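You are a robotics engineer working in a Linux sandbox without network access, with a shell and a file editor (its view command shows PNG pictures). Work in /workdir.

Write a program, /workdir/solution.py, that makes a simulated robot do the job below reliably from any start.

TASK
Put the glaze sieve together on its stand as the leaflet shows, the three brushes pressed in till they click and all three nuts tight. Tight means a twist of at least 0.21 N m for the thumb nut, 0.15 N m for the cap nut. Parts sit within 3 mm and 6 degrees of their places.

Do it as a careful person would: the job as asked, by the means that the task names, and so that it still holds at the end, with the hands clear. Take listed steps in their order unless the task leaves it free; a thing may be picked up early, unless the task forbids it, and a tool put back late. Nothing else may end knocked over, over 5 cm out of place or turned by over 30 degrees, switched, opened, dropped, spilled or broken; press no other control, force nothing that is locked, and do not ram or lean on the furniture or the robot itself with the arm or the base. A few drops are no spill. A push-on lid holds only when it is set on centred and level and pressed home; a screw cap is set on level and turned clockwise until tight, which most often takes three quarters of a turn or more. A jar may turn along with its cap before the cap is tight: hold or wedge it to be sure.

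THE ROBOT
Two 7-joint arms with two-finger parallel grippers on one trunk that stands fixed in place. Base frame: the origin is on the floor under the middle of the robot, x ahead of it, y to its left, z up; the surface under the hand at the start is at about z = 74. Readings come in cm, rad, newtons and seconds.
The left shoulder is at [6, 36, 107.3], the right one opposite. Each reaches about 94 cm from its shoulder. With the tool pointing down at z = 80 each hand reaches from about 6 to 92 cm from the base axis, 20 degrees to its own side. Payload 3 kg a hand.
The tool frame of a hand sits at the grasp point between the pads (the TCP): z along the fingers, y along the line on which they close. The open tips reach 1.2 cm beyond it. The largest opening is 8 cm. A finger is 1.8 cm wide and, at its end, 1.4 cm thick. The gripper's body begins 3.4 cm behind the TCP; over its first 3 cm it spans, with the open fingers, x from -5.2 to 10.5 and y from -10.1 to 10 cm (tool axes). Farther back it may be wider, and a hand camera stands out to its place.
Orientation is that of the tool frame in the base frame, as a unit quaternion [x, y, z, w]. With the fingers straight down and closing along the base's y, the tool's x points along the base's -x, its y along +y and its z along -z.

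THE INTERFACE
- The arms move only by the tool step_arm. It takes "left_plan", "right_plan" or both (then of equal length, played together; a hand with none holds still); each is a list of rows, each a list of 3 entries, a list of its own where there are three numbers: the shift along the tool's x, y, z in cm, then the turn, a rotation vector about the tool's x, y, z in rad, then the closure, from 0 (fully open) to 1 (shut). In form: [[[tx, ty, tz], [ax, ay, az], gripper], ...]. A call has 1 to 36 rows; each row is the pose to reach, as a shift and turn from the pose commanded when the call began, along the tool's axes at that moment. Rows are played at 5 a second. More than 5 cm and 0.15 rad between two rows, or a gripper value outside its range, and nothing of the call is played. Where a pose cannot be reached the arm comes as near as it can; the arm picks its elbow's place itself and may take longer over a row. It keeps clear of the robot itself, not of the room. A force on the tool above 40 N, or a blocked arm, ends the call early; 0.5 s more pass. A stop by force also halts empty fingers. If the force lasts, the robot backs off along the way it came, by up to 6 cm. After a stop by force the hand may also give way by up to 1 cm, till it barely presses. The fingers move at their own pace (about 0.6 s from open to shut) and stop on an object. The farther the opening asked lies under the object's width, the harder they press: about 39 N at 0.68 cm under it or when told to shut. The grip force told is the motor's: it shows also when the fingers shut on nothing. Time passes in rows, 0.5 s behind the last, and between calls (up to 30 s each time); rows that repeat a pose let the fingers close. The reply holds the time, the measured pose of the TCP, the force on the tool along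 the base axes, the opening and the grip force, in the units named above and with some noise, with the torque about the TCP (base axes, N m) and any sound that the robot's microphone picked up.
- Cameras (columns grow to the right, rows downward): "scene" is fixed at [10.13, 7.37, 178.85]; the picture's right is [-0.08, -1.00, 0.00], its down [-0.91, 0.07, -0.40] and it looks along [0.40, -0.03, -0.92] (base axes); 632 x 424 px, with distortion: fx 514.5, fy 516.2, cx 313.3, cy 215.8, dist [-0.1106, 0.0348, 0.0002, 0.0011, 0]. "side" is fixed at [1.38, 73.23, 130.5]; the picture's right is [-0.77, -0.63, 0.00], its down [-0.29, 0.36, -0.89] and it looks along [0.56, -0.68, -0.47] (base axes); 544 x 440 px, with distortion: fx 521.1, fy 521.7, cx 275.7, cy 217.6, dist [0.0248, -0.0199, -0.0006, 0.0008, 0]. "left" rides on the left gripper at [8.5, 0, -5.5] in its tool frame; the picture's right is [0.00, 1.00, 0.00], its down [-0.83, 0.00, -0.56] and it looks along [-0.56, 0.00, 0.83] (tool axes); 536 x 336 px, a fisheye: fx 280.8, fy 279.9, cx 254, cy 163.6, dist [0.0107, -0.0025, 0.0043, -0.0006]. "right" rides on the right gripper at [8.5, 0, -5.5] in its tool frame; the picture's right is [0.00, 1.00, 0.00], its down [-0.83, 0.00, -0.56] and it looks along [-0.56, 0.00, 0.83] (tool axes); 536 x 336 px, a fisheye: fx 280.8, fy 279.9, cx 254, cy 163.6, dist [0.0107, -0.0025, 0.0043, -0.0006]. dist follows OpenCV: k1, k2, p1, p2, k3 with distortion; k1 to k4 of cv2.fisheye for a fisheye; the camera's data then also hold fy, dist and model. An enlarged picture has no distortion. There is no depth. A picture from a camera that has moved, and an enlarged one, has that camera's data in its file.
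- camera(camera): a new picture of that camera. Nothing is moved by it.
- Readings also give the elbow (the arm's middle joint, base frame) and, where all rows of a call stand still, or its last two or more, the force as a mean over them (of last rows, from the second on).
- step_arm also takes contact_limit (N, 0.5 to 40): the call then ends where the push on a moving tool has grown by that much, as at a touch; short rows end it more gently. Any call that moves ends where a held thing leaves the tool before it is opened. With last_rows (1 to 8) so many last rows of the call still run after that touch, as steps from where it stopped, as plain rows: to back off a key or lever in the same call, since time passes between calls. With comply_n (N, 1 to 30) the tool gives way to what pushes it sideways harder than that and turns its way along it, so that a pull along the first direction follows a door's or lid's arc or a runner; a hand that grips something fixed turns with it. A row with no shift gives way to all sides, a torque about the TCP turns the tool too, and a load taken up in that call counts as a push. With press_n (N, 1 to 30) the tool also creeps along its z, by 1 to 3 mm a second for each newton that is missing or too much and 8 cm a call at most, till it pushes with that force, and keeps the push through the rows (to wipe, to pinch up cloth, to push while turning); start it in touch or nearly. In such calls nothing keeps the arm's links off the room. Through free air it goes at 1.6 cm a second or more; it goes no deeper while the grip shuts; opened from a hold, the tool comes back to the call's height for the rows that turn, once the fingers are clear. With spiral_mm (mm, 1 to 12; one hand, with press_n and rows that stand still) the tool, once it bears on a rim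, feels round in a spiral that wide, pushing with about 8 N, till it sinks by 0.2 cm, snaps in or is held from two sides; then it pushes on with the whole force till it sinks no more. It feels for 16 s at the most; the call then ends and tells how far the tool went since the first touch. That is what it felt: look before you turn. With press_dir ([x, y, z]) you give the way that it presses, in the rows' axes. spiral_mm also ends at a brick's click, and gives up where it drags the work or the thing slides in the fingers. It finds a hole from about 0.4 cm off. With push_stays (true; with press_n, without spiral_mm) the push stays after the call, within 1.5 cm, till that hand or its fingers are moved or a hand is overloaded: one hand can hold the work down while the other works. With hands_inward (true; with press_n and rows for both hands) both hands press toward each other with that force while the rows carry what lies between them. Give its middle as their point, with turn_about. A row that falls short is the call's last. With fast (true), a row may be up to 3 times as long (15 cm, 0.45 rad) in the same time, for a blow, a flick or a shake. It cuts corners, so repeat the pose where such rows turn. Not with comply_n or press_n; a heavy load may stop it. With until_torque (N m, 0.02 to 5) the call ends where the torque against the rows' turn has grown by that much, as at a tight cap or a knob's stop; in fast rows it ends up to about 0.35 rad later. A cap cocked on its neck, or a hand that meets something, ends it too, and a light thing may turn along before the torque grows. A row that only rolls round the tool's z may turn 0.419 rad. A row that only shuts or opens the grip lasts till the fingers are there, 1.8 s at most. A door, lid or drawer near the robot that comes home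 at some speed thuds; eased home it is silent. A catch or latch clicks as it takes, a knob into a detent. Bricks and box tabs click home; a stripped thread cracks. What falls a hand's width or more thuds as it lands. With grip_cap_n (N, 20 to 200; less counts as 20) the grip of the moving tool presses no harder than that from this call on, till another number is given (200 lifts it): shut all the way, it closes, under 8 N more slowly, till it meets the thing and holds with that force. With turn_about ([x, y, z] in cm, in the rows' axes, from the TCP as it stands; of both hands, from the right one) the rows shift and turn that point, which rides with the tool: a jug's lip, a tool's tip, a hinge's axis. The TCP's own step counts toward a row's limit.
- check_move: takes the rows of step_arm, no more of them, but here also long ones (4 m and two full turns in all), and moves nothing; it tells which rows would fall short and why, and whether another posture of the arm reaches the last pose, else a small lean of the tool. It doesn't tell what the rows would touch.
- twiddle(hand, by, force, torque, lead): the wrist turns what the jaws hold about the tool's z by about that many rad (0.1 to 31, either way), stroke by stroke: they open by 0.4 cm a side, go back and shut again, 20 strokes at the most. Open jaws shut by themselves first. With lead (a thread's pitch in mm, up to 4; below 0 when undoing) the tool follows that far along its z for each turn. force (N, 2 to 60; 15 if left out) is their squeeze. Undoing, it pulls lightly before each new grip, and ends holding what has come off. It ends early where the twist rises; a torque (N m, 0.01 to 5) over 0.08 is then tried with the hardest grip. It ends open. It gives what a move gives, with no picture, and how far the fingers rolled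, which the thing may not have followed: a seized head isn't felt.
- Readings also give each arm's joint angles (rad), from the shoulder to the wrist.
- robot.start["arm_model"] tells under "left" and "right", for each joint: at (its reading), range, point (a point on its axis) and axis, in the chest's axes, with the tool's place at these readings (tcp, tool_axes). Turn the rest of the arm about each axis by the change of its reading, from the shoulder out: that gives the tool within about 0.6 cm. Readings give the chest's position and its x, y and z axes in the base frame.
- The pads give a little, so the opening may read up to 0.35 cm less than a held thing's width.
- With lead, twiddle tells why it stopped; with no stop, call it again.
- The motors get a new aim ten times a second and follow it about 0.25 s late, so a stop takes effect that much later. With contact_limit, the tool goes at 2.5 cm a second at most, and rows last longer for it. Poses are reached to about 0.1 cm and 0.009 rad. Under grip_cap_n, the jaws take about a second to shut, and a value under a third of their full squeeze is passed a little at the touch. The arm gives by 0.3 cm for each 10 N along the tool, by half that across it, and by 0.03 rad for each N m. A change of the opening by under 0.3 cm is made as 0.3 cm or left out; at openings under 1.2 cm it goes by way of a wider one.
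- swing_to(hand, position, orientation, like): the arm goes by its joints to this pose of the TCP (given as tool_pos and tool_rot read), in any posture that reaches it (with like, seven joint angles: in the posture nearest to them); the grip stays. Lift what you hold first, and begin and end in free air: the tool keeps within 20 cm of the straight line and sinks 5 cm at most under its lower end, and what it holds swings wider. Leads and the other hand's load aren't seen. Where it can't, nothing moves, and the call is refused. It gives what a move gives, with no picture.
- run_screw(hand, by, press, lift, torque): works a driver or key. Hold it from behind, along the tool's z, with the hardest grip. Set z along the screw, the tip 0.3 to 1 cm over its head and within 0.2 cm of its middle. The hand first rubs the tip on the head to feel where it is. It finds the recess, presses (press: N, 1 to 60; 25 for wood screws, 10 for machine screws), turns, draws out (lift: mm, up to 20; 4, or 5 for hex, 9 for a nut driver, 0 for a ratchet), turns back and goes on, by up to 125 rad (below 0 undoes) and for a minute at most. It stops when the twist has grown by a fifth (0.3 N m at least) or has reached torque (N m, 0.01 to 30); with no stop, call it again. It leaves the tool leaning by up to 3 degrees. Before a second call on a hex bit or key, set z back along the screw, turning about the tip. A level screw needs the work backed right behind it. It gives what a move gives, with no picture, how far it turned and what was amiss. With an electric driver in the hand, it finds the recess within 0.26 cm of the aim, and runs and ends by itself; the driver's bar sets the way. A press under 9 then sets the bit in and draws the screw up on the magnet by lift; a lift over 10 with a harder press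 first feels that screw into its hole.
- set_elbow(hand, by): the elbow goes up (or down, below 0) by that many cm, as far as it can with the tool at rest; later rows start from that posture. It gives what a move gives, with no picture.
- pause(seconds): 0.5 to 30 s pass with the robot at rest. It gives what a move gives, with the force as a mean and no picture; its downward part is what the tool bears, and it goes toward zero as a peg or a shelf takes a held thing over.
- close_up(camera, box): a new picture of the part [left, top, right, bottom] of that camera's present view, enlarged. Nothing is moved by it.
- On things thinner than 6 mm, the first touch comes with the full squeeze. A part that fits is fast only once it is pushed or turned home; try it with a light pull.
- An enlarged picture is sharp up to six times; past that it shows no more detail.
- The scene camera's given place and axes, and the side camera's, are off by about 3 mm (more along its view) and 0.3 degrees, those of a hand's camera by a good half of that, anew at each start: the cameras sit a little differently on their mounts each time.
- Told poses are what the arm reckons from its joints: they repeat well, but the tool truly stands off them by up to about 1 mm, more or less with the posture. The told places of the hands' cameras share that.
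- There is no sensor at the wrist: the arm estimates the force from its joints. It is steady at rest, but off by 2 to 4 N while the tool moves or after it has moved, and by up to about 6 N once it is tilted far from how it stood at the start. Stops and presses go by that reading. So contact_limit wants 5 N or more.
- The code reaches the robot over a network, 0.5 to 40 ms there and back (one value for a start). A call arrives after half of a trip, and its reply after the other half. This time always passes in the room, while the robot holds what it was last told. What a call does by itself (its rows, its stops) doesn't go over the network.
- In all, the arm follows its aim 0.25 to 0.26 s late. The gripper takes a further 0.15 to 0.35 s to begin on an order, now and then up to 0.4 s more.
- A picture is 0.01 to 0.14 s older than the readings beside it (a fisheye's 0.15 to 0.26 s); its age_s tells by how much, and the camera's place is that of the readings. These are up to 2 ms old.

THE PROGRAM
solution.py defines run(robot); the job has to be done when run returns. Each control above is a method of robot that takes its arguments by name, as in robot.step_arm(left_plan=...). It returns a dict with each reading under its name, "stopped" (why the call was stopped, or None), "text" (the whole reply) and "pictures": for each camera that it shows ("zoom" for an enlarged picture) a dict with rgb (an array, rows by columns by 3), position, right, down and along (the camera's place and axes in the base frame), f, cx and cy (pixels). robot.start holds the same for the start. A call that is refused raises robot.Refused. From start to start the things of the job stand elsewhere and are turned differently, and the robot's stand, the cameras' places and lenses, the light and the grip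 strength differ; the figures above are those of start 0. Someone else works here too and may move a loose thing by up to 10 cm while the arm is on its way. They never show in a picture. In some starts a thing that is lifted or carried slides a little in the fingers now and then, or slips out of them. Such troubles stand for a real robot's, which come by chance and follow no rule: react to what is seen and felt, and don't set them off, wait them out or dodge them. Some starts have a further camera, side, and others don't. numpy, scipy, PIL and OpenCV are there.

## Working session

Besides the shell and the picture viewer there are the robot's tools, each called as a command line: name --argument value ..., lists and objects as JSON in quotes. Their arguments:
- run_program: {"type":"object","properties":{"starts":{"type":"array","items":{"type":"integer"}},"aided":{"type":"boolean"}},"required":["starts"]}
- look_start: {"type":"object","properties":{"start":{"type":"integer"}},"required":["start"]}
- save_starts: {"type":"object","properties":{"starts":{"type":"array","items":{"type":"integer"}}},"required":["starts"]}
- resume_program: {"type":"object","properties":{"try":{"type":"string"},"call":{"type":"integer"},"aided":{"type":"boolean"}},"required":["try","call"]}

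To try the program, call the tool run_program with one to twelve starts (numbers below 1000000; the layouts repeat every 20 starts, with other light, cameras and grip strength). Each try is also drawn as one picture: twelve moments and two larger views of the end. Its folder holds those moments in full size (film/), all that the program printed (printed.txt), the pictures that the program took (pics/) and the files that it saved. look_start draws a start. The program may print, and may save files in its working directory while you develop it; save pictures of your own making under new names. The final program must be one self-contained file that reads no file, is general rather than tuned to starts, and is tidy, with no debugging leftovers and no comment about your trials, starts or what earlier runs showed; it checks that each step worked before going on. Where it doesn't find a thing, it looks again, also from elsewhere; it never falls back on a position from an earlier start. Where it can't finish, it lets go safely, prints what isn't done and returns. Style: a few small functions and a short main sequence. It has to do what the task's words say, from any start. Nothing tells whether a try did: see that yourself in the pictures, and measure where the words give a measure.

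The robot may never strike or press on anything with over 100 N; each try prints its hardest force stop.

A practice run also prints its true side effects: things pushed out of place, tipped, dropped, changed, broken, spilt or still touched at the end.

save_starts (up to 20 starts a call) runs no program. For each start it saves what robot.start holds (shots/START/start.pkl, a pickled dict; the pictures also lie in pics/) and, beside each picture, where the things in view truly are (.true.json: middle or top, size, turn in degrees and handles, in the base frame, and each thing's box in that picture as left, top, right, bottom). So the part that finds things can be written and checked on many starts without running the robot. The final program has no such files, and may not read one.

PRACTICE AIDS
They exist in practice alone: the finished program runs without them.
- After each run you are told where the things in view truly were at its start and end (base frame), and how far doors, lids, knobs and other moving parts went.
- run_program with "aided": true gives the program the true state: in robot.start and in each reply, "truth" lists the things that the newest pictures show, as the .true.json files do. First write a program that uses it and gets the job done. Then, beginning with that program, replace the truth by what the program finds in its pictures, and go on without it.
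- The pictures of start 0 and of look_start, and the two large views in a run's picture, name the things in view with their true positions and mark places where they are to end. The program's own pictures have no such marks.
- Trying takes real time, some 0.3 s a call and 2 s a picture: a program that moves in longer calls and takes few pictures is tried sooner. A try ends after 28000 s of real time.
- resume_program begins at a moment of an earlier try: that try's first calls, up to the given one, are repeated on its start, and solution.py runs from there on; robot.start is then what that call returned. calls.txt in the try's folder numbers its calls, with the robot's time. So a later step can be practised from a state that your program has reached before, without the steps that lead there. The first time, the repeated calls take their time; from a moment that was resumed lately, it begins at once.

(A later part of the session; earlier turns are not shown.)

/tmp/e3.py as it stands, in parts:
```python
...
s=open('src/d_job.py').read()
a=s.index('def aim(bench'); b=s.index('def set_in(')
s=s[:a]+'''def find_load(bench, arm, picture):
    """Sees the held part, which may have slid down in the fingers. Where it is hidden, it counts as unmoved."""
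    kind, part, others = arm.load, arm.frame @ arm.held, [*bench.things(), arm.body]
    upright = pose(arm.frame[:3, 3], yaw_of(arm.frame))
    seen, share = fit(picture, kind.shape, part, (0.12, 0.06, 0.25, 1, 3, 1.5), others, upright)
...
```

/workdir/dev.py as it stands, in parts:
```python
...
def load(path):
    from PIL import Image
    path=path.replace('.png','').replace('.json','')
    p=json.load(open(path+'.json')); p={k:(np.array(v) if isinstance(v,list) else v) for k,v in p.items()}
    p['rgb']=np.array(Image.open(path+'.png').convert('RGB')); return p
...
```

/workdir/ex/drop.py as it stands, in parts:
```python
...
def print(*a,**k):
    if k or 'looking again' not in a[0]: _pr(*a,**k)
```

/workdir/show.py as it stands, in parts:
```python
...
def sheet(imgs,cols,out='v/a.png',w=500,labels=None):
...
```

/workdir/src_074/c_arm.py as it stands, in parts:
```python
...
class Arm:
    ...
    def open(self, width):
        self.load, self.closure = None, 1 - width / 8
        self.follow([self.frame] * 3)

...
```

run_program --starts '[1800,1801,1802,1803,1804,1805,1806,1807,1808,1809,1810,1811]'

```text
start 1800: the program ran to its end; ended at 1920 s after 833 calls; force stops 0; side effects: none; picture: runs/074_start1800/film.png
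truly, at the start (base frame, cm): mesh screen middle [35.0, 27.5, 75.8], turned 96.0 degrees; brush rotor middle [45.6, -13.3, 78.9], turned -34.0 degrees; sieve hopper middle [54.1, 34.0, 77.0], turned -86.0 degrees; sieve bridge middle [73.4, -25.4, 74.6], turned 150.0 degrees; brass bush middle [50.0, -30.1, 75.1], turned 29.0 degrees; sieve crank middle [68.9, 4.3, 76.3], turned -107.0 degrees; sieve brush middle [62.5, 11.1, 75.7], turned -116.0 degrees; sieve brush middle [65.8, -7.2, 75.7], turned -179.0 degrees; sieve brush middle [57.0, -12.2, 75.7], turned 117.0 degrees; thumb nut middle [59.9, 21.5, 74.7], turned -22.0 degrees; thumb nut middle [38.2, 9.0, 74.7], turned -146.0 degrees; cap nut middle [36.2, 2.5, 74.9], turned -9.0 degrees; catch bowl middle [50.6, 8.0, 76.3], turned 6.0 degrees
truly, at the end (base frame, cm): mesh screen middle [50.5, 8.1, 82.2], turned 110.0 degrees; brush rotor middle [51.4, 8.1, 87.1], turned -87.0 degrees; sieve hopper middle [50.6, 8.0, 84.0], turned -106.0 degrees; sieve bridge middle [50.5, 8.0, 87.6], turned -84.0 degrees; brass bush middle [50.6, 8.1, 88.2], turned 81.0 degrees; sieve crank middle [50.9, 5.6, 91.9], turned -82.0 degrees; sieve brush middle [53.8, 8.3, 82.6], turned -101.0 degrees; sieve brush middle [49.1, 5.2, 82.6], turned 2.0 degrees; sieve brush middle [48.7, 10.9, 82.6], turned 155.0 degrees; thumb nut middle [49.6, 17.7, 89.0], turned 7.0 degrees; thumb nut middle [51.7, -1.6, 89.0], turned 164.0 degrees; cap nut middle [50.5, 8.1, 91.7], turned 131.0 degrees
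Mishap: the screen slipped out of the fingers.
Mishap: the bridge slipped out of the fingers.
Mishap: the right arm refused a move (row 1 steps farther than a row can; nothing moved).
Mishap: the crank slipped out of the fingers.
The sieve is together.

start 1801: the program ran to its end; ended at 2414 s after 1340 calls; force stops 0; side effects: none; picture: runs/074_start1801/film.png
truly, at the start (base frame, cm): mesh screen middle [41.5, 29.8, 75.8], turned 82.0 degrees; brush rotor middle [60.8, -11.9, 78.9], turned 157.0 degrees; sieve hopper middle [60.6, 36.4, 77.0], turned -115.0 degrees; sieve bridge middle [75.3, -15.0, 74.6], turned -74.0 degrees; brass bush middle [73.9, 3.0, 75.1], turned -21.0 degrees; sieve crank middle [71.0, 15.5, 76.3], turned 81.0 degrees; sieve brush middle [46.9, -15.7, 75.7], turned 107.0 degrees; sieve brush middle [41.6, 14.5, 75.7], turned 77.0 degrees; sieve brush middle [59.2, -22.8, 75.7], turned 106.0 degrees; thumb nut middle [36.6, 6.5, 74.7], turned -140.0 degrees; thumb nut middle [45.3, -22.7, 74.7], turned 30.0 degrees; cap nut middle [47.0, 17.4, 74.9], turned 130.0 degrees; leaflet middle [87.4, 19.5, 87.3], turned -84.0 degrees; catch bowl middle [56.2, 7.2, 76.3], turned 7.0 degrees
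truly, at the end (base frame, cm): mesh screen middle [56.2, 7.2, 82.2], turned -151.0 degrees; brush rotor middle [57.0, 7.3, 87.1], turned -86.0 degrees; sieve hopper middle [56.2, 7.2, 84.0], turned -124.0 degrees; sieve bridge middle [56.2, 7.3, 87.6], turned -83.0 degrees; brass bush middle [56.2, 7.2, 88.1], turned -141.0 degrees; sieve crank middle [56.6, 4.8, 91.9], turned -81.0 degrees; sieve brush middle [54.7, 4.3, 82.6], turned -81.0 degrees; sieve brush middle [54.3, 10.0, 82.6], turned -109.0 degrees; sieve brush middle [59.5, 7.5, 82.6], turned 47.0 degrees; thumb nut middle [55.1, 16.9, 89.0], turned -85.0 degrees; thumb nut middle [57.4, -2.4, 89.0], turned 62.0 degrees; cap nut middle [56.2, 7.2, 91.7], turned -160.0 degrees
Mishap: the screen slipped out of the fingers.
Mishap: the fingers missed the screen.
Mishap: the fingers missed the screen.
Mishap: the thumb nut slipped out of the fingers.
The sieve is together.

start 1802: the program ran to its end; ended at 1562 s after 687 calls; force stops 0; side effects: none; picture: runs/074_start1802/film.png
truly, at the start (base frame, cm): mesh screen middle [39.9, 26.7, 75.8], turned -170.0 degrees; brush rotor middle [43.0, -15.5, 78.9], turned -30.0 degrees; sieve hopper middle [60.2, 35.0, 77.0], turned -56.0 degrees; sieve bridge middle [70.0, -24.0, 74.6], turned -88.0 degrees; brass bush middle [58.6, -13.0, 75.1], turned -155.0 degrees; sieve crank middle [51.3, -35.2, 76.3], turned 98.0 degrees; sieve brush middle [81.4, -28.4, 75.7], turned -111.0 degrees; sieve brush middle [75.6, -15.1, 75.7], turned 36.0 degrees; sieve brush middle [79.8, -22.2, 75.7], turned -157.0 degrees; thumb nut middle [72.9, 1.0, 74.7], turned -166.0 degrees; thumb nut middle [62.9, -20.4, 74.7], turned -136.0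 degrees; cap nut middle [45.3, 5.1, 74.9], turned 92.0 degrees; catch bowl middle [57.5, 2.6, 76.3], turned 2.0 degrees; leaflet middle [89.9, 4.3, 87.3], turned -86.0 degrees
truly, at the end (base frame, cm): mesh screen middle [57.4, 2.7, 82.2], turned -160.0 degrees; brush rotor middle [58.2, 2.7, 87.1], turned -91.0 degrees; sieve hopper middle [57.5, 2.7, 84.0], turned -93.0 degrees; sieve bridge middle [57.4, 2.7, 87.6], turned -88.0 degrees; brass bush middle [57.4, 2.7, 88.2], turned -163.0 degrees; sieve crank middle [57.6, 0.2, 91.9], turned -86.0 degrees; sieve brush middle [55.7, -0.1, 82.6], turned -24.0 degrees; sieve brush middle [60.7, 2.6, 82.6], turned -166.0 degrees; sieve brush middle [55.8, 5.6, 82.6], turned 101.0 degrees; thumb nut middle [57.2, 12.3, 89.0], turned 12.0 degrees; thumb nut middle [57.9, -7.1, 89.0], turned -159.0 degrees; cap nut middle [57.4, 2.7, 91.7], turned 177.0 degrees
Mishap: the thumb nut slipped out of the fingers.
The sieve is together.

start 1803: the program ran to its end; ended at 1415 s after 620 calls; force stops 0; side effects: none; picture: runs/074_start1803/film.png
truly, at the start (base frame, cm): mesh screen middle [47.4, 21.7, 75.8], turned 177.0 degrees; brush rotor middle [35.3, -29.8, 78.9], turned -66.0 degrees; sieve hopper middle [64.8, 14.8, 77.0], turned -106.0 degrees; sieve bridge middle [49.6, -39.6, 74.6], turned -92.0 degrees; brass bush middle [41.5, -41.8, 75.1], turned 61.0 degrees; sieve crank middle [62.7, -19.7, 76.3], turned 52.0 degrees; sieve brush middle [41.9, -3.9, 75.7], turned 15.0 degrees; sieve brush middle [37.0, -8.4, 75.7], turned 79.0 degrees; sieve brush middle [58.7, -32.1, 75.7], turned -149.0 degrees; thumb nut middle [67.0, -10.0, 74.7], turned 107.0 degrees;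 thumb nut middle [43.2, 4.7, 74.7], turned 90.0 degrees; cap nut middle [31.8, -0.1, 74.9], turned -104.0 degrees; catch bowl middle [52.6, -5.3, 76.3], turned -6.0 degrees
truly, at the end (base frame, cm): mesh screen middle [52.5, -5.3, 82.2], turned 173.0 degrees; brush rotor middle [53.4, -5.4, 87.1], turned -99.0 degrees; sieve hopper middle [52.6, -5.4, 84.0], turned -110.0 degrees; sieve bridge middle [52.5, -5.3, 87.6], turned -96.0 degrees; brass bush middle [52.6, -5.3, 88.2], turned 96.0 degrees; sieve crank middle [52.4, -7.8, 91.9], turned -94.0 degrees; sieve brush middle [55.8, -5.8, 82.6], turned -123.0 degrees; sieve brush middle [51.3, -2.2, 82.7], turned 141.0 degrees; sieve brush middle [50.5, -7.8, 82.6], turned 32.0 degrees; thumb nut middle [51.5, -15.0, 89.0], turned 125.0 degrees; thumb nut middle [53.6, 4.3, 89.0], turned 13.0 degrees; cap nut middle [52.6, -5.3, 91.7], turned -178.0 degrees
The sieve is together.

start 1804: the program ran to its end; ended at 1668 s after 697 calls; force stops 1, the hardest at 40 N; side effects: none; picture: runs/074_start1804/film.png
truly, at the start (base frame, cm): mesh screen middle [63.2, 14.9, 75.8], turned 180.0 degrees; brush rotor middle [61.3, -38.4, 78.9], turned -45.0 degrees; sieve hopper middle [79.4, 4.9, 77.0], turned -104.0 degrees; sieve bridge middle [73.9, -40.4, 74.6], turned -87.0 degrees; brass bush middle [45.7, -51.1, 75.1], turned 153.0 degrees; sieve crank middle [46.7, -5.9, 76.3], turned -96.0 degrees; sieve brush middle [45.2, -22.5, 75.7], turned 6.0 degrees; sieve brush middle [53.1, -21.2, 75.7], turned 98.0 degrees; sieve brush middle [79.1, -23.8, 75.7], turned 178.0 degrees; thumb nut middle [74.0, -22.1, 74.7], turned -140.0 degrees; thumb nut middle [81.6, -8.1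, 74.7], turned -87.0 degrees; cap nut middle [49.0, 12.1, 74.9], turned -9.0 degrees; catch bowl middle [63.8, -13.4, 76.3], turned -12.0 degrees
truly, at the end (base frame, cm): mesh screen middle [63.7, -13.5, 82.2], turned -174.0 degrees; brush rotor middle [64.5, -13.7, 87.1], turned -105.0 degrees; sieve hopper middle [63.7, -13.5, 84.0], turned -102.0 degrees; sieve bridge middle [63.8, -13.4, 87.6], turned -103.0 degrees; brass bush middle [63.7, -13.5, 88.1], turned -144.0 degrees; sieve crank middle [63.3, -16.0, 91.9], turned -100.0 degrees; sieve brush middle [61.4, -15.8, 82.6], turned 178.0 degrees; sieve brush middle [66.9, -14.4, 82.6], turned 60.0 degrees; sieve brush middle [62.9, -10.3, 82.6], turned -37.0 degrees; thumb nut middle [61.7, -22.9, 89.0], turned 156.0 degrees; thumb nut middle [65.9, -3.9, 89.0], turned 173.0 degrees; cap nut middle [63.7, -13.5, 91.7], turned -140.0 degrees
The sieve is together.

start 1805: the program ran to its end; ended at 1554 s after 673 calls; force stops 0; side effects: none; picture: runs/074_start1805/film.png
truly, at the start (base frame, cm): mesh screen middle [51.7, 46.2, 75.8], turned -114.0 degrees; brush rotor middle [55.0, -12.0, 78.9], turned -59.0 degrees; sieve hopper middle [72.7, 34.9, 77.0], turned 111.0 degrees; sieve bridge middle [70.8, -29.8, 74.6], turned 143.0 degrees; brass bush middle [54.2, -22.2, 75.1], turned 115.0 degrees; sieve crank middle [78.2, 10.4, 76.3], turned 97.0 degrees; sieve brush middle [58.6, -2.2, 75.7], turned -8.0 degrees; sieve brush middle [48.2, 8.5, 75.7], turned -162.0 degrees; sieve brush middle [76.4, 1.7, 75.7], turned 42.0 degrees; thumb nut middle [53.6, 24.4, 74.7], turned -163.0 degrees; thumb nut middle [48.0, 25.4, 74.7], turned 31.0 degrees; cap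 nut middle [82.3, -8.3, 74.9], turned -55.0 degrees; catch bowl middle [66.7, 12.1, 76.3], turned 2.0 degrees
truly, at the end (base frame, cm): mesh screen middle [66.8, 12.0, 82.2], turned -141.0 degrees; brush rotor middle [67.7, 12.0, 87.1], turned -90.0 degrees; sieve hopper middle [66.8, 12.1, 84.0], turned 134.0 degrees; sieve bridge middle [66.8, 12.0, 87.6], turned -88.0 degrees; brass bush middle [66.8, 12.0, 88.2], turned 94.0 degrees; sieve crank middle [67.1, 9.5, 91.9], turned -85.0 degrees; sieve brush middle [65.2, 14.9, 82.6], turned -127.0 degrees; sieve brush middle [65.2, 9.2, 82.6], turned 166.0 degrees; sieve brush middle [70.1, 12.0, 82.6], turned -129.0 degrees; thumb nut middle [66.4, 21.8, 89.0], turned 93.0 degrees; thumb nut middle [67.1, 2.4, 89.0], turned -9.0 degrees; cap nut middle [66.8, 12.0, 91.7], turned -95.0 degrees
The sieve is together.

start 1806: the program ran to its end; ended at 1613 s after 693 calls; force stops 0; side effects: none; picture: runs/074_start1806/film.png
truly, at the start (base frame, cm): mesh screen middle [53.6, 22.3, 75.8], turned 107.0 degrees; brush rotor middle [45.3, -23.6, 78.9], turned 113.0 degrees; sieve hopper middle [86.7, 28.8, 77.0], turned 65.0 degrees; sieve bridge middle [64.4, -22.8, 74.6], turned -29.0 degrees; brass bush middle [71.0, -36.6, 75.1], turned 55.0 degrees; sieve crank middle [53.1, 5.7, 76.3], turned -177.0 degrees; sieve brush middle [76.4, 8.4, 75.7], turned -4.0 degrees; sieve brush middle [53.8, -3.5, 75.7], turned -127.0 degrees; sieve brush middle [75.8, -5.6, 75.7], turned 41.0 degrees; thumb nut middle [56.2, -12.1, 74.7], turned 48.0 degrees; thumb nut middle [71.0, 29.9, 74.7], turned -105.0 degrees; cap nut middle [76.1, 13.3, 74.9], turned -59.0 degrees; catch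 bowl middle [65.3, 4.1, 76.3], turned -7.0 degrees
truly, at the end (base frame, cm): mesh screen middle [65.4, 4.1, 82.2], turned 100.0 degrees; brush rotor middle [66.2, 3.9, 87.1], turned -100.0 degrees; sieve hopper middle [65.4, 4.1, 84.0], turned 71.0 degrees; sieve bridge middle [65.3, 4.0, 87.6], turned 83.0 degrees; brass bush middle [65.4, 4.0, 88.2], turned 74.0 degrees; sieve crank middle [65.2, 1.6, 91.9], turned -95.0 degrees; sieve brush middle [64.3, 7.2, 82.6], turned 172.0 degrees; sieve brush middle [68.6, 3.5, 82.6], turned 32.0 degrees; sieve brush middle [63.3, 1.6, 82.6], turned 132.0 degrees; thumb nut middle [64.0, -5.5, 89.0], turned 85.0 degrees; thumb nut middle [66.5, 13.7, 89.0], turned -143.0 degrees; cap nut middle [65.4, 4.1, 91.7], turned 38.0 degrees
The sieve is together.

start 1807: the program ran to its end; ended at 1773 s after 818 calls; force stops 0; side effects: none; picture: runs/074_start1807/film.png
truly, at the start (base frame, cm): mesh screen middle [38.6, 37.7, 75.8], turned 13.0 degrees; brush rotor middle [43.6, -11.4, 78.9], turned -125.0 degrees; sieve hopper middle [56.8, 35.4, 77.0], turned -95.0 degrees; sieve bridge middle [53.6, -14.3, 74.6], turned -96.0 degrees; brass bush middle [39.2, -25.9, 75.1], turned -158.0 degrees; sieve crank middle [68.8, -19.2, 76.3], turned -177.0 degrees; sieve brush middle [30.6, -25.4, 75.7], turned 155.0 degrees; sieve brush middle [42.1, 2.2, 75.7], turned 151.0 degrees; sieve brush middle [69.0, -11.9, 75.7], turned -54.0 degrees; thumb nut middle [61.5, -2.0, 74.7], turned 43.0 degrees; thumb nut middle [60.5, 5.2, 74.7], turned 128.0 degrees; cap nut middle [65.1, 22.6, 74.9], turned -103.0 degrees; leaflet middle [78.1, 14.9, 87.3], turned -90.0 degrees; catch bowl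 middle [50.7, 12.3, 76.3], turned -1.0 degrees
truly, at the end (base frame, cm): mesh screen middle [50.7, 12.3, 82.2], turned -9.0 degrees; brush rotor middle [51.5, 12.3, 87.1], turned -93.0 degrees; sieve hopper middle [50.7, 12.3, 84.0], turned -73.0 degrees; sieve bridge middle [50.6, 12.4, 87.6], turned -91.0 degrees; brass bush middle [50.6, 12.3, 88.1], turned -138.0 degrees; sieve crank middle [50.8, 9.8, 91.9], turned -88.0 degrees; sieve brush middle [54.0, 12.1, 82.6], turned 114.0 degrees; sieve brush middle [49.2, 15.3, 82.6], turned 44.0 degrees; sieve brush middle [48.9, 9.6, 82.6], turned 4.0 degrees; thumb nut middle [50.5, 2.6, 89.0], turned -38.0 degrees; thumb nut middle [50.8, 22.0, 89.0], turned -137.0 degrees; cap nut middle [50.7, 12.3, 91.7], turned 112.0 degrees
Mishap: the brush slipped out of the fingers.
Mishap: the left arm refused a move (row 1 steps farther than a row can; nothing moved).
Mishap: the thumb nut slipped out of the fingers.
The sieve is together.

start 1808: the program ran to its end; ended at 1490 s after 639 calls; force stops 0; side effects: none; picture: runs/074_start1808/film.png
truly, at the start (base frame, cm): mesh screen middle [51.3, 29.6, 75.8], turned -103.0 degrees; brush rotor middle [41.6, -1.3, 78.9], turned 176.0 degrees; sieve hopper middle [71.9, 38.7, 77.0], turned -93.0 degrees; sieve bridge middle [69.8, -19.4, 74.6], turned -39.0 degrees; brass bush middle [53.9, -23.4, 75.1], turned -133.0 degrees; sieve crank middle [72.4, 22.9, 76.3], turned 38.0 degrees; sieve brush middle [38.4, -23.4, 75.7], turned 7.0 degrees; sieve brush middle [49.1, 10.4, 75.7], turned -4.0 degrees; sieve brush middle [46.1, -17.8, 75.7], turned -127.0 degrees; thumb nut middle [62.3, -1.8, 74.7], turned 70.0 degrees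; thumb nut middle [44.6, 20.1, 74.7], turned 158.0 degrees; cap nut middle [49.3, 16.9, 74.9], turned 105.0 degrees; catch bowl middle [60.7, 13.2, 76.3], turned -13.0 degrees
truly, at the end (base frame, cm): mesh screen middle [60.6, 13.2, 82.2], turned -122.0 degrees; brush rotor middle [61.4, 12.9, 87.1], turned -106.0 degrees; sieve hopper middle [60.7, 13.2, 84.0], turned -104.0 degrees; sieve bridge middle [60.7, 13.3, 87.6], turned 77.0 degrees; brass bush middle [60.6, 13.2, 88.1], turned -148.0 degrees; sieve crank middle [60.1, 10.7, 91.9], turned -101.0 degrees; sieve brush middle [63.8, 12.3, 82.6], turned -40.0 degrees; sieve brush middle [59.8, 16.4, 82.6], turned -99.0 degrees; sieve brush middle [58.2, 10.9, 82.6], turned 29.0 degrees; thumb nut middle [58.5, 3.7, 89.0], turned 60.0 degrees; thumb nut middle [62.8, 22.7, 89.0], turned 108.0 degrees; cap nut middle [60.6, 13.2, 91.7], turned -175.0 degrees
The sieve is together.

start 1809: the program ran to its end; ended at 1616 s after 673 calls; force stops 0; side effects: none; picture: runs/074_start1809/film.png
truly, at the start (base frame, cm): mesh screen middle [48.3, 28.8, 75.8], turned 98.0 degrees; brush rotor middle [44.7, -12.8, 78.9], turned -4.0 degrees; sieve hopper middle [68.2, 31.4, 77.0], turned 92.0 degrees; sieve bridge middle [71.6, -24.9, 74.6], turned -97.0 degrees; brass bush middle [59.7, -25.3, 75.1], turned 77.0 degrees; sieve crank middle [85.7, -24.2, 76.3], turned -160.0 degrees; sieve brush middle [42.0, -24.2, 75.7], turned -106.0 degrees; sieve brush middle [53.0, -33.9, 75.7], turned 165.0 degrees; sieve brush middle [73.2, -4.3, 75.7], turned -53.0 degrees; thumb nut middle [48.2, 9.9, 74.7], turned -39.0 degrees; thumb nut middle [55.0, -13.7, 74.7], turned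 105.0 degrees; cap nut middle [45.5, 5.1, 74.9], turned -3.0 degrees; catch bowl middle [63.1, 4.2, 76.3], turned -6.0 degrees
truly, at the end (base frame, cm): mesh screen middle [63.0, 4.2, 82.2], turned 80.0 degrees; brush rotor middle [63.9, 4.1, 87.1], turned -98.0 degrees; sieve hopper middle [63.1, 4.3, 84.0], turned 70.0 degrees; sieve bridge middle [63.0, 4.2, 87.6], turned -95.0 degrees; brass bush middle [63.1, 4.2, 88.2], turned 101.0 degrees; sieve crank middle [62.9, 1.7, 91.9], turned -93.0 degrees; sieve brush middle [61.8, 7.3, 82.6], turned -50.0 degrees; sieve brush middle [61.0, 1.6, 82.6], turned -8.0 degrees; sieve brush middle [66.3, 3.7, 82.6], turned 21.0 degrees; thumb nut middle [64.0, 13.9, 89.0], turned 1.0 degrees; thumb nut middle [62.1, -5.4, 89.0], turned 141.0 degrees; cap nut middle [63.1, 4.2, 91.7], turned -169.0 degrees
The sieve is together.

start 1810: the program ran to its end; ended at 1456 s after 633 calls; force stops 0; side effects: none; picture: runs/074_start1810/film.png
truly, at the start (base frame, cm): mesh screen middle [49.1, 31.5, 75.8], turned -13.0 degrees; brush rotor middle [39.4, -20.0, 78.9], turned 61.0 degrees; sieve hopper middle [67.1, 18.9, 77.0], turned -16.0 degrees; sieve bridge middle [61.4, -20.9, 74.6], turned -180.0 degrees; brass bush middle [47.3, -26.6, 75.1], turned 155.0 degrees; sieve crank middle [72.9, -38.3, 76.3], turned -152.0 degrees; sieve brush middle [48.7, -32.1, 75.7], turned -120.0 degrees; sieve brush middle [72.4, -1.8, 75.7], turned -143.0 degrees; sieve brush middle [62.9, -38.3, 75.7], turned 79.0 degrees; thumb nut middle [44.0, 8.4, 74.7], turned 161.0 degrees; thumb nut middle [43.2, 1.0, 74.7], turned 123.0 degrees; cap nut middle [68.8, 4.2, 74.9], turned -27.0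 degrees; catch bowl middle [57.4, -2.3, 76.3], turned -11.0 degrees
truly, at the end (base frame, cm): mesh screen middle [57.3, -2.4, 82.2], turned -34.0 degrees; brush rotor middle [58.1, -2.6, 87.1], turned -103.0 degrees; sieve hopper middle [57.3, -2.3, 84.0], turned -15.0 degrees; sieve bridge middle [57.3, -2.4, 87.6], turned 80.0 degrees; brass bush middle [57.3, -2.3, 88.2], turned 176.0 degrees; sieve crank middle [56.9, -4.8, 91.9], turned -98.0 degrees; sieve brush middle [60.5, -3.1, 82.6], turned 168.0 degrees; sieve brush middle [55.0, -4.8, 82.7], turned 134.0 degrees; sieve brush middle [56.3, 0.8, 82.6], turned 142.0 degrees; thumb nut middle [59.1, 7.2, 89.0], turned 137.0 degrees; thumb nut middle [55.6, -11.9, 89.0], turned 106.0 degrees; cap nut middle [57.3, -2.3, 91.7], turned 115.0 degrees
The sieve is together.

start 1811: the program ran to its end; ended at 1516 s after 649 calls; force stops 0; side effects: none; picture: runs/074_start1811/film.png
truly, at the start (base frame, cm): mesh screen middle [48.5, 24.3, 75.8], turned -4.0 degrees; brush rotor middle [54.7, -33.2, 78.9], turned 140.0 degrees; sieve hopper middle [65.3, 28.7, 77.0], turned 99.0 degrees; sieve bridge middle [73.0, -24.2, 74.6], turned -53.0 degrees; brass bush middle [86.4, -18.4, 75.1], turned -94.0 degrees; sieve crank middle [52.4, -12.9, 76.3], turned -116.0 degrees; sieve brush middle [79.9, 18.4, 75.7], turned -163.0 degrees; sieve brush middle [53.3, 5.9, 75.7], turned -151.0 degrees; sieve brush middle [56.1, -21.1, 75.7], turned 47.0 degrees; thumb nut middle [42.3, 10.9, 74.7], turned -9.0 degrees; thumb nut middle [53.1, -1.6, 74.7], turned -179.0 degrees; cap nut middle [70.9, -8.6, 74.9], turned -55.0 degrees; catch bowl middle [63.0, 7.1, 76.3],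 turned 9.0 degrees
truly, at the end (base frame, cm): mesh screen middle [63.0, 7.0, 82.2], turned 6.0 degrees; brush rotor middle [63.8, 7.1, 87.1], turned -82.0 degrees; sieve hopper middle [63.1, 7.1, 84.0], turned 132.0 degrees; sieve bridge middle [63.1, 7.0, 87.6], turned 99.0 degrees; brass bush middle [63.0, 7.0, 88.2], turned -155.0 degrees; sieve crank middle [63.6, 4.6, 91.9], turned -77.0 degrees; sieve brush middle [66.3, 7.5, 82.6], turned 55.0 degrees; sieve brush middle [61.8, 4.0, 82.6], turned -81.0 degrees; sieve brush middle [61.0, 9.6, 82.6], turned 103.0 degrees; thumb nut middle [64.6, -2.5, 89.0], turned -32.0 degrees; thumb nut middle [61.5, 16.7, 89.0], turned 55.0 degrees; cap nut middle [63.0, 7.0, 91.7], turned 48.0 degrees
The sieve is together.
```

```bash
cd /workdir && ls runs/074_start1800 runs/074_start1800/pics | head -12; grep -i -B2 -A3 "refus" runs/074_start1800/calls.txt runs/074_start1807/calls.txt | head -30; grep -l "REFUSED step_arm" runs/0[67]*/log.txt; grep -h -B2 "REFUSED step_arm" runs/06*/log.txt runs/070*/log.txt | cut -c1-220
```

```text
runs/074_start1800:
calls.txt
film
film.png
pics
printed.txt
solution.py

runs/074_start1800/pics:
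000_left.json
000_left.png
000_right.json
runs/067_start1527/log.txt
runs/072_start1728/log.txt
 386  167   elbow left [40.46, 19.93, 88.97] [ 1.42  0.34 -1.16]
 388  172   step_arm 271 left {} [36.94, 42.58, 89.17] F [-0.3, 0.0, -0.9] w 4.25 ['left hand out of reach: row 21 (row 21: joint 5, 6 at its end ; short by 1.1 cm and 0.122 rad)']
 388  172 REFUSED step_arm row 1 steps farther than a row can; nothing moved
```

View /workdir/runs/074_start1801/film.png

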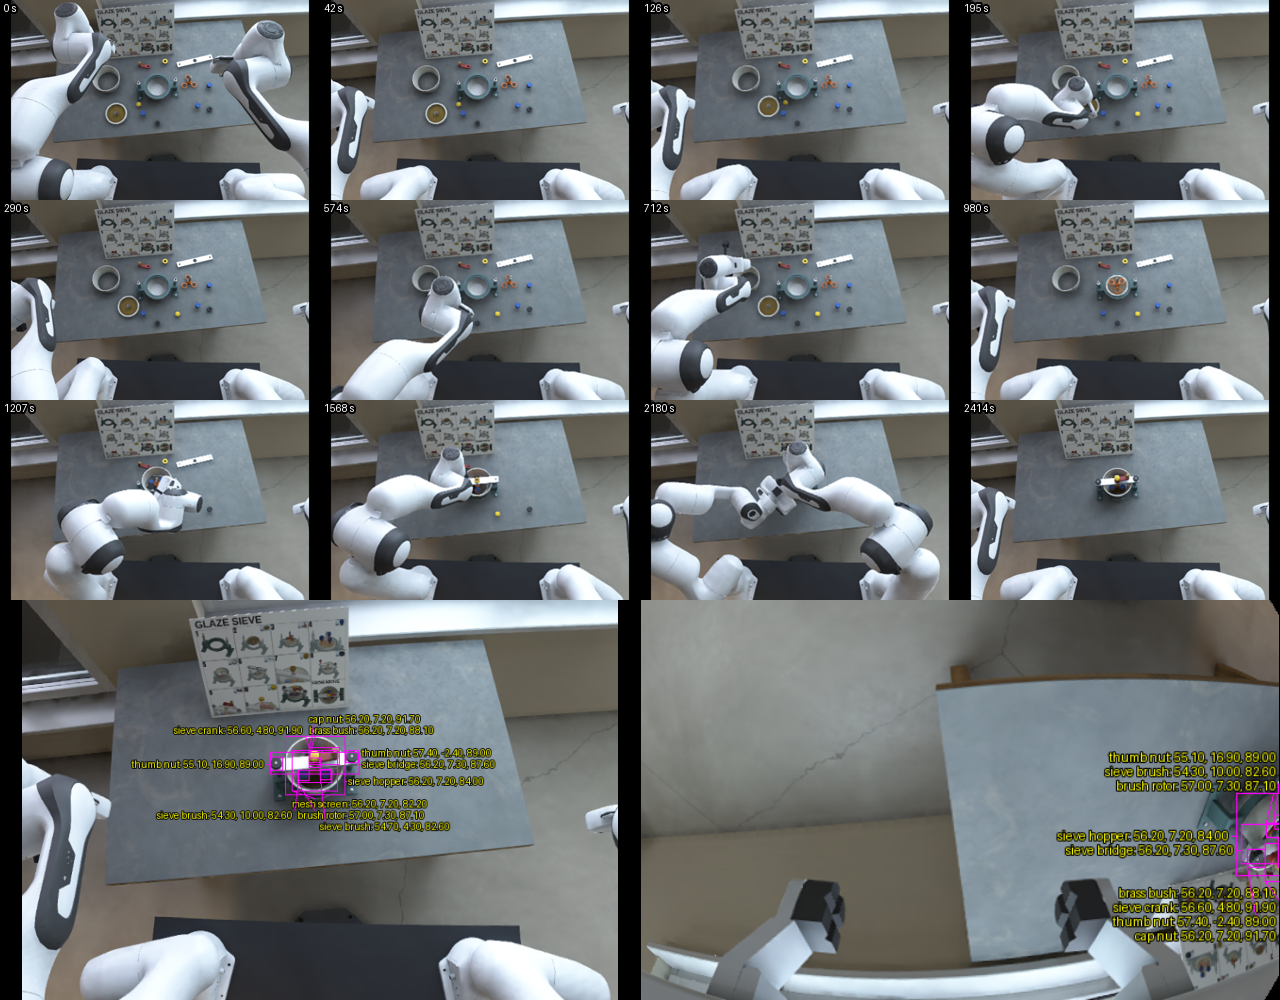

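```bash
cd /workdir && ls runs/074_start1801/pics/*.png | wc -l; ls runs/074_start1801/pics/*.png | sed 's/.*\///' | tr '\n' ' ' | cut -c1-400; echo; awk '$2<900{c[$4]++} END{for(k in c) print k,c[k]}' runs/074_start1801/calls.txt; cat show.py | head -20
```

```text
460
000_left.png 000_right.png 000_scene.png 000_side.png 001_left.png 002_right.png 009_scene.png 010_zoom.png 012_zoom.png 013_scene.png 014_zoom.png 015_zoom.png 016_zoom.png 020_zoom.png 023_zoom.png 029_zoom.png 033_scene.png 034_zoom.png 035_zoom.png 036_zoom.png 038_zoom.png 039_zoom.png 040_zoom.png 041_zoom.png 042_zoom.png 043_zoom.png 044_zoom.png 045_zoom.png 046_zoom.png 047_zoom.png 048_

camera 16
check_move 5
set_elbow 9
step_arm 121
pause 218
close_up 352
import numpy as np, cv2
def sheet(imgs,cols,out='v/a.png',w=500,labels=None):
    ims=[cv2.resize(i,(w,int(i.shape[0]*w/i.shape[1])),interpolation=cv2.INTER_AREA) for i in imgs]
    if labels:
        for i,l in zip(ims,labels): cv2.putText(i,str(l),(3,12),0,.4,(255,255,0),1)
    rows=[]
    for k in range(0,len(ims),cols):
        r=ims[k:k+cols]; h=max(i.shape[0] for i in r); R=np.zeros((h,w*cols,3),np.uint8)
        for j,i in enumerate(r): R[:i.shape[0],j*w:j*w+w]=i if i.ndim==3 else i[...,None]
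        rows.append(R)
    cv2.imwrite(out,np.vstack(rows)[...,::-1])
```

```bash
cd /workdir && cat > t_v.py <<'EOF'
import cv2,glob
from show import sheet
L=[l.split() for l in open('runs/074_start1801/calls.txt')]
L=[l for l in L if l[0].isdigit()]
sel=[(int(l[0]),l[1]) for a,b,l,c in zip(L,L[1:],L[2:],L[3:]) if l[3]=='close_up' and b[3]=='pause' and a[3] in('step_arm','set_elbow') and c[3]=='step_arm' and 60<float(l[1])<900]
print(sel)
sheet([cv2.imread('runs/074_start1801/pics/%03d_zoom.png'%n)[...,::-1].copy() for n,_ in sel[:12]],4,w=300,labels=sel[:12])
EOF
python3 t_v.py
```

```text
[(70, '90.4'), (124, '160.0'), (152, '199.0')][ WARN:0@0.035] global loadsave.cpp:275 findDecoder imread_('runs/074_start1801/pics/152_zoom.png'): can't open/read file: check file path/integrity
Traceback (most recent call last):
  File "/workdir/t_v.py", line 7, in <module>
    sheet([cv2.imread('runs/074_start1801/pics/%03d_zoom.png'%n)[...,::-1].copy() for n,_ in sel[:12]],4,w=300,labels=sel[:12])
           ~~~~~~~~~~~~~~~~~~~~~~~~~~~~~~~~~~~~~~~~~~~~~~~~~~~~~^^^^^^^^^^
TypeError: 'NoneType' object is not subscriptable
```

View /workdir/v/a.png

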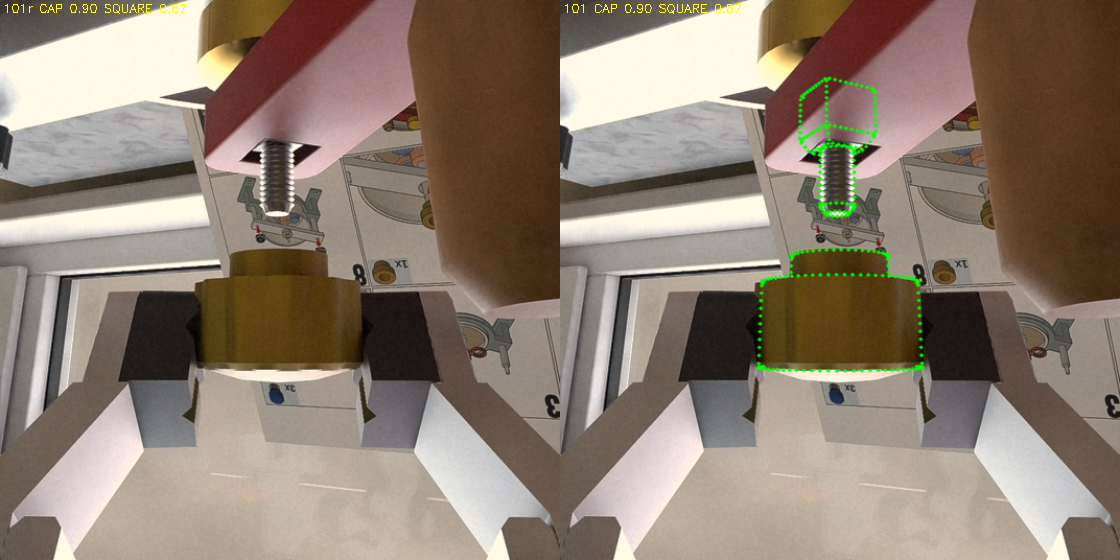

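```bash
cd /workdir && cat > t_v.py <<'EOF'
import cv2,glob,json,numpy as np,os
from show import sheet
fs=sorted(glob.glob('runs/074_start1801/pics/*_zoom.png'),key=lambda f:int(os.path.basename(f).split('_')[0]))
sel=[]
for f in fs:
    d=json.load(open(f[:-3]+'json')); p=np.array(d['position'])
    if p[2]<93: sel.append((f,os.path.basename(f)[:4]+str(p.round())))
print([s[1] for s in sel[:12]])
sheet([cv2.imread(f)[...,::-1].copy() for f,_ in sel[:12]],4,w=280,labels=[s[1] for s in sel[:12]])
EOF
python3 t_v.py
```

```text
['081_[37. 37. 86.]', '144_[39. 18. 83.]', '166_[32. -2. 81.]', '176_[41. 30. 86.]', '234_[38. 26. 86.]', '236_[38. 26. 86.]', '762_[54. 23. 86.]', '764_[54. 23. 86.]', '774_[51. 14. 91.]', '777_[51. 14. 90.]', '784_[51. 14. 93.]', '796_[ 57. -18.  92.]']
```

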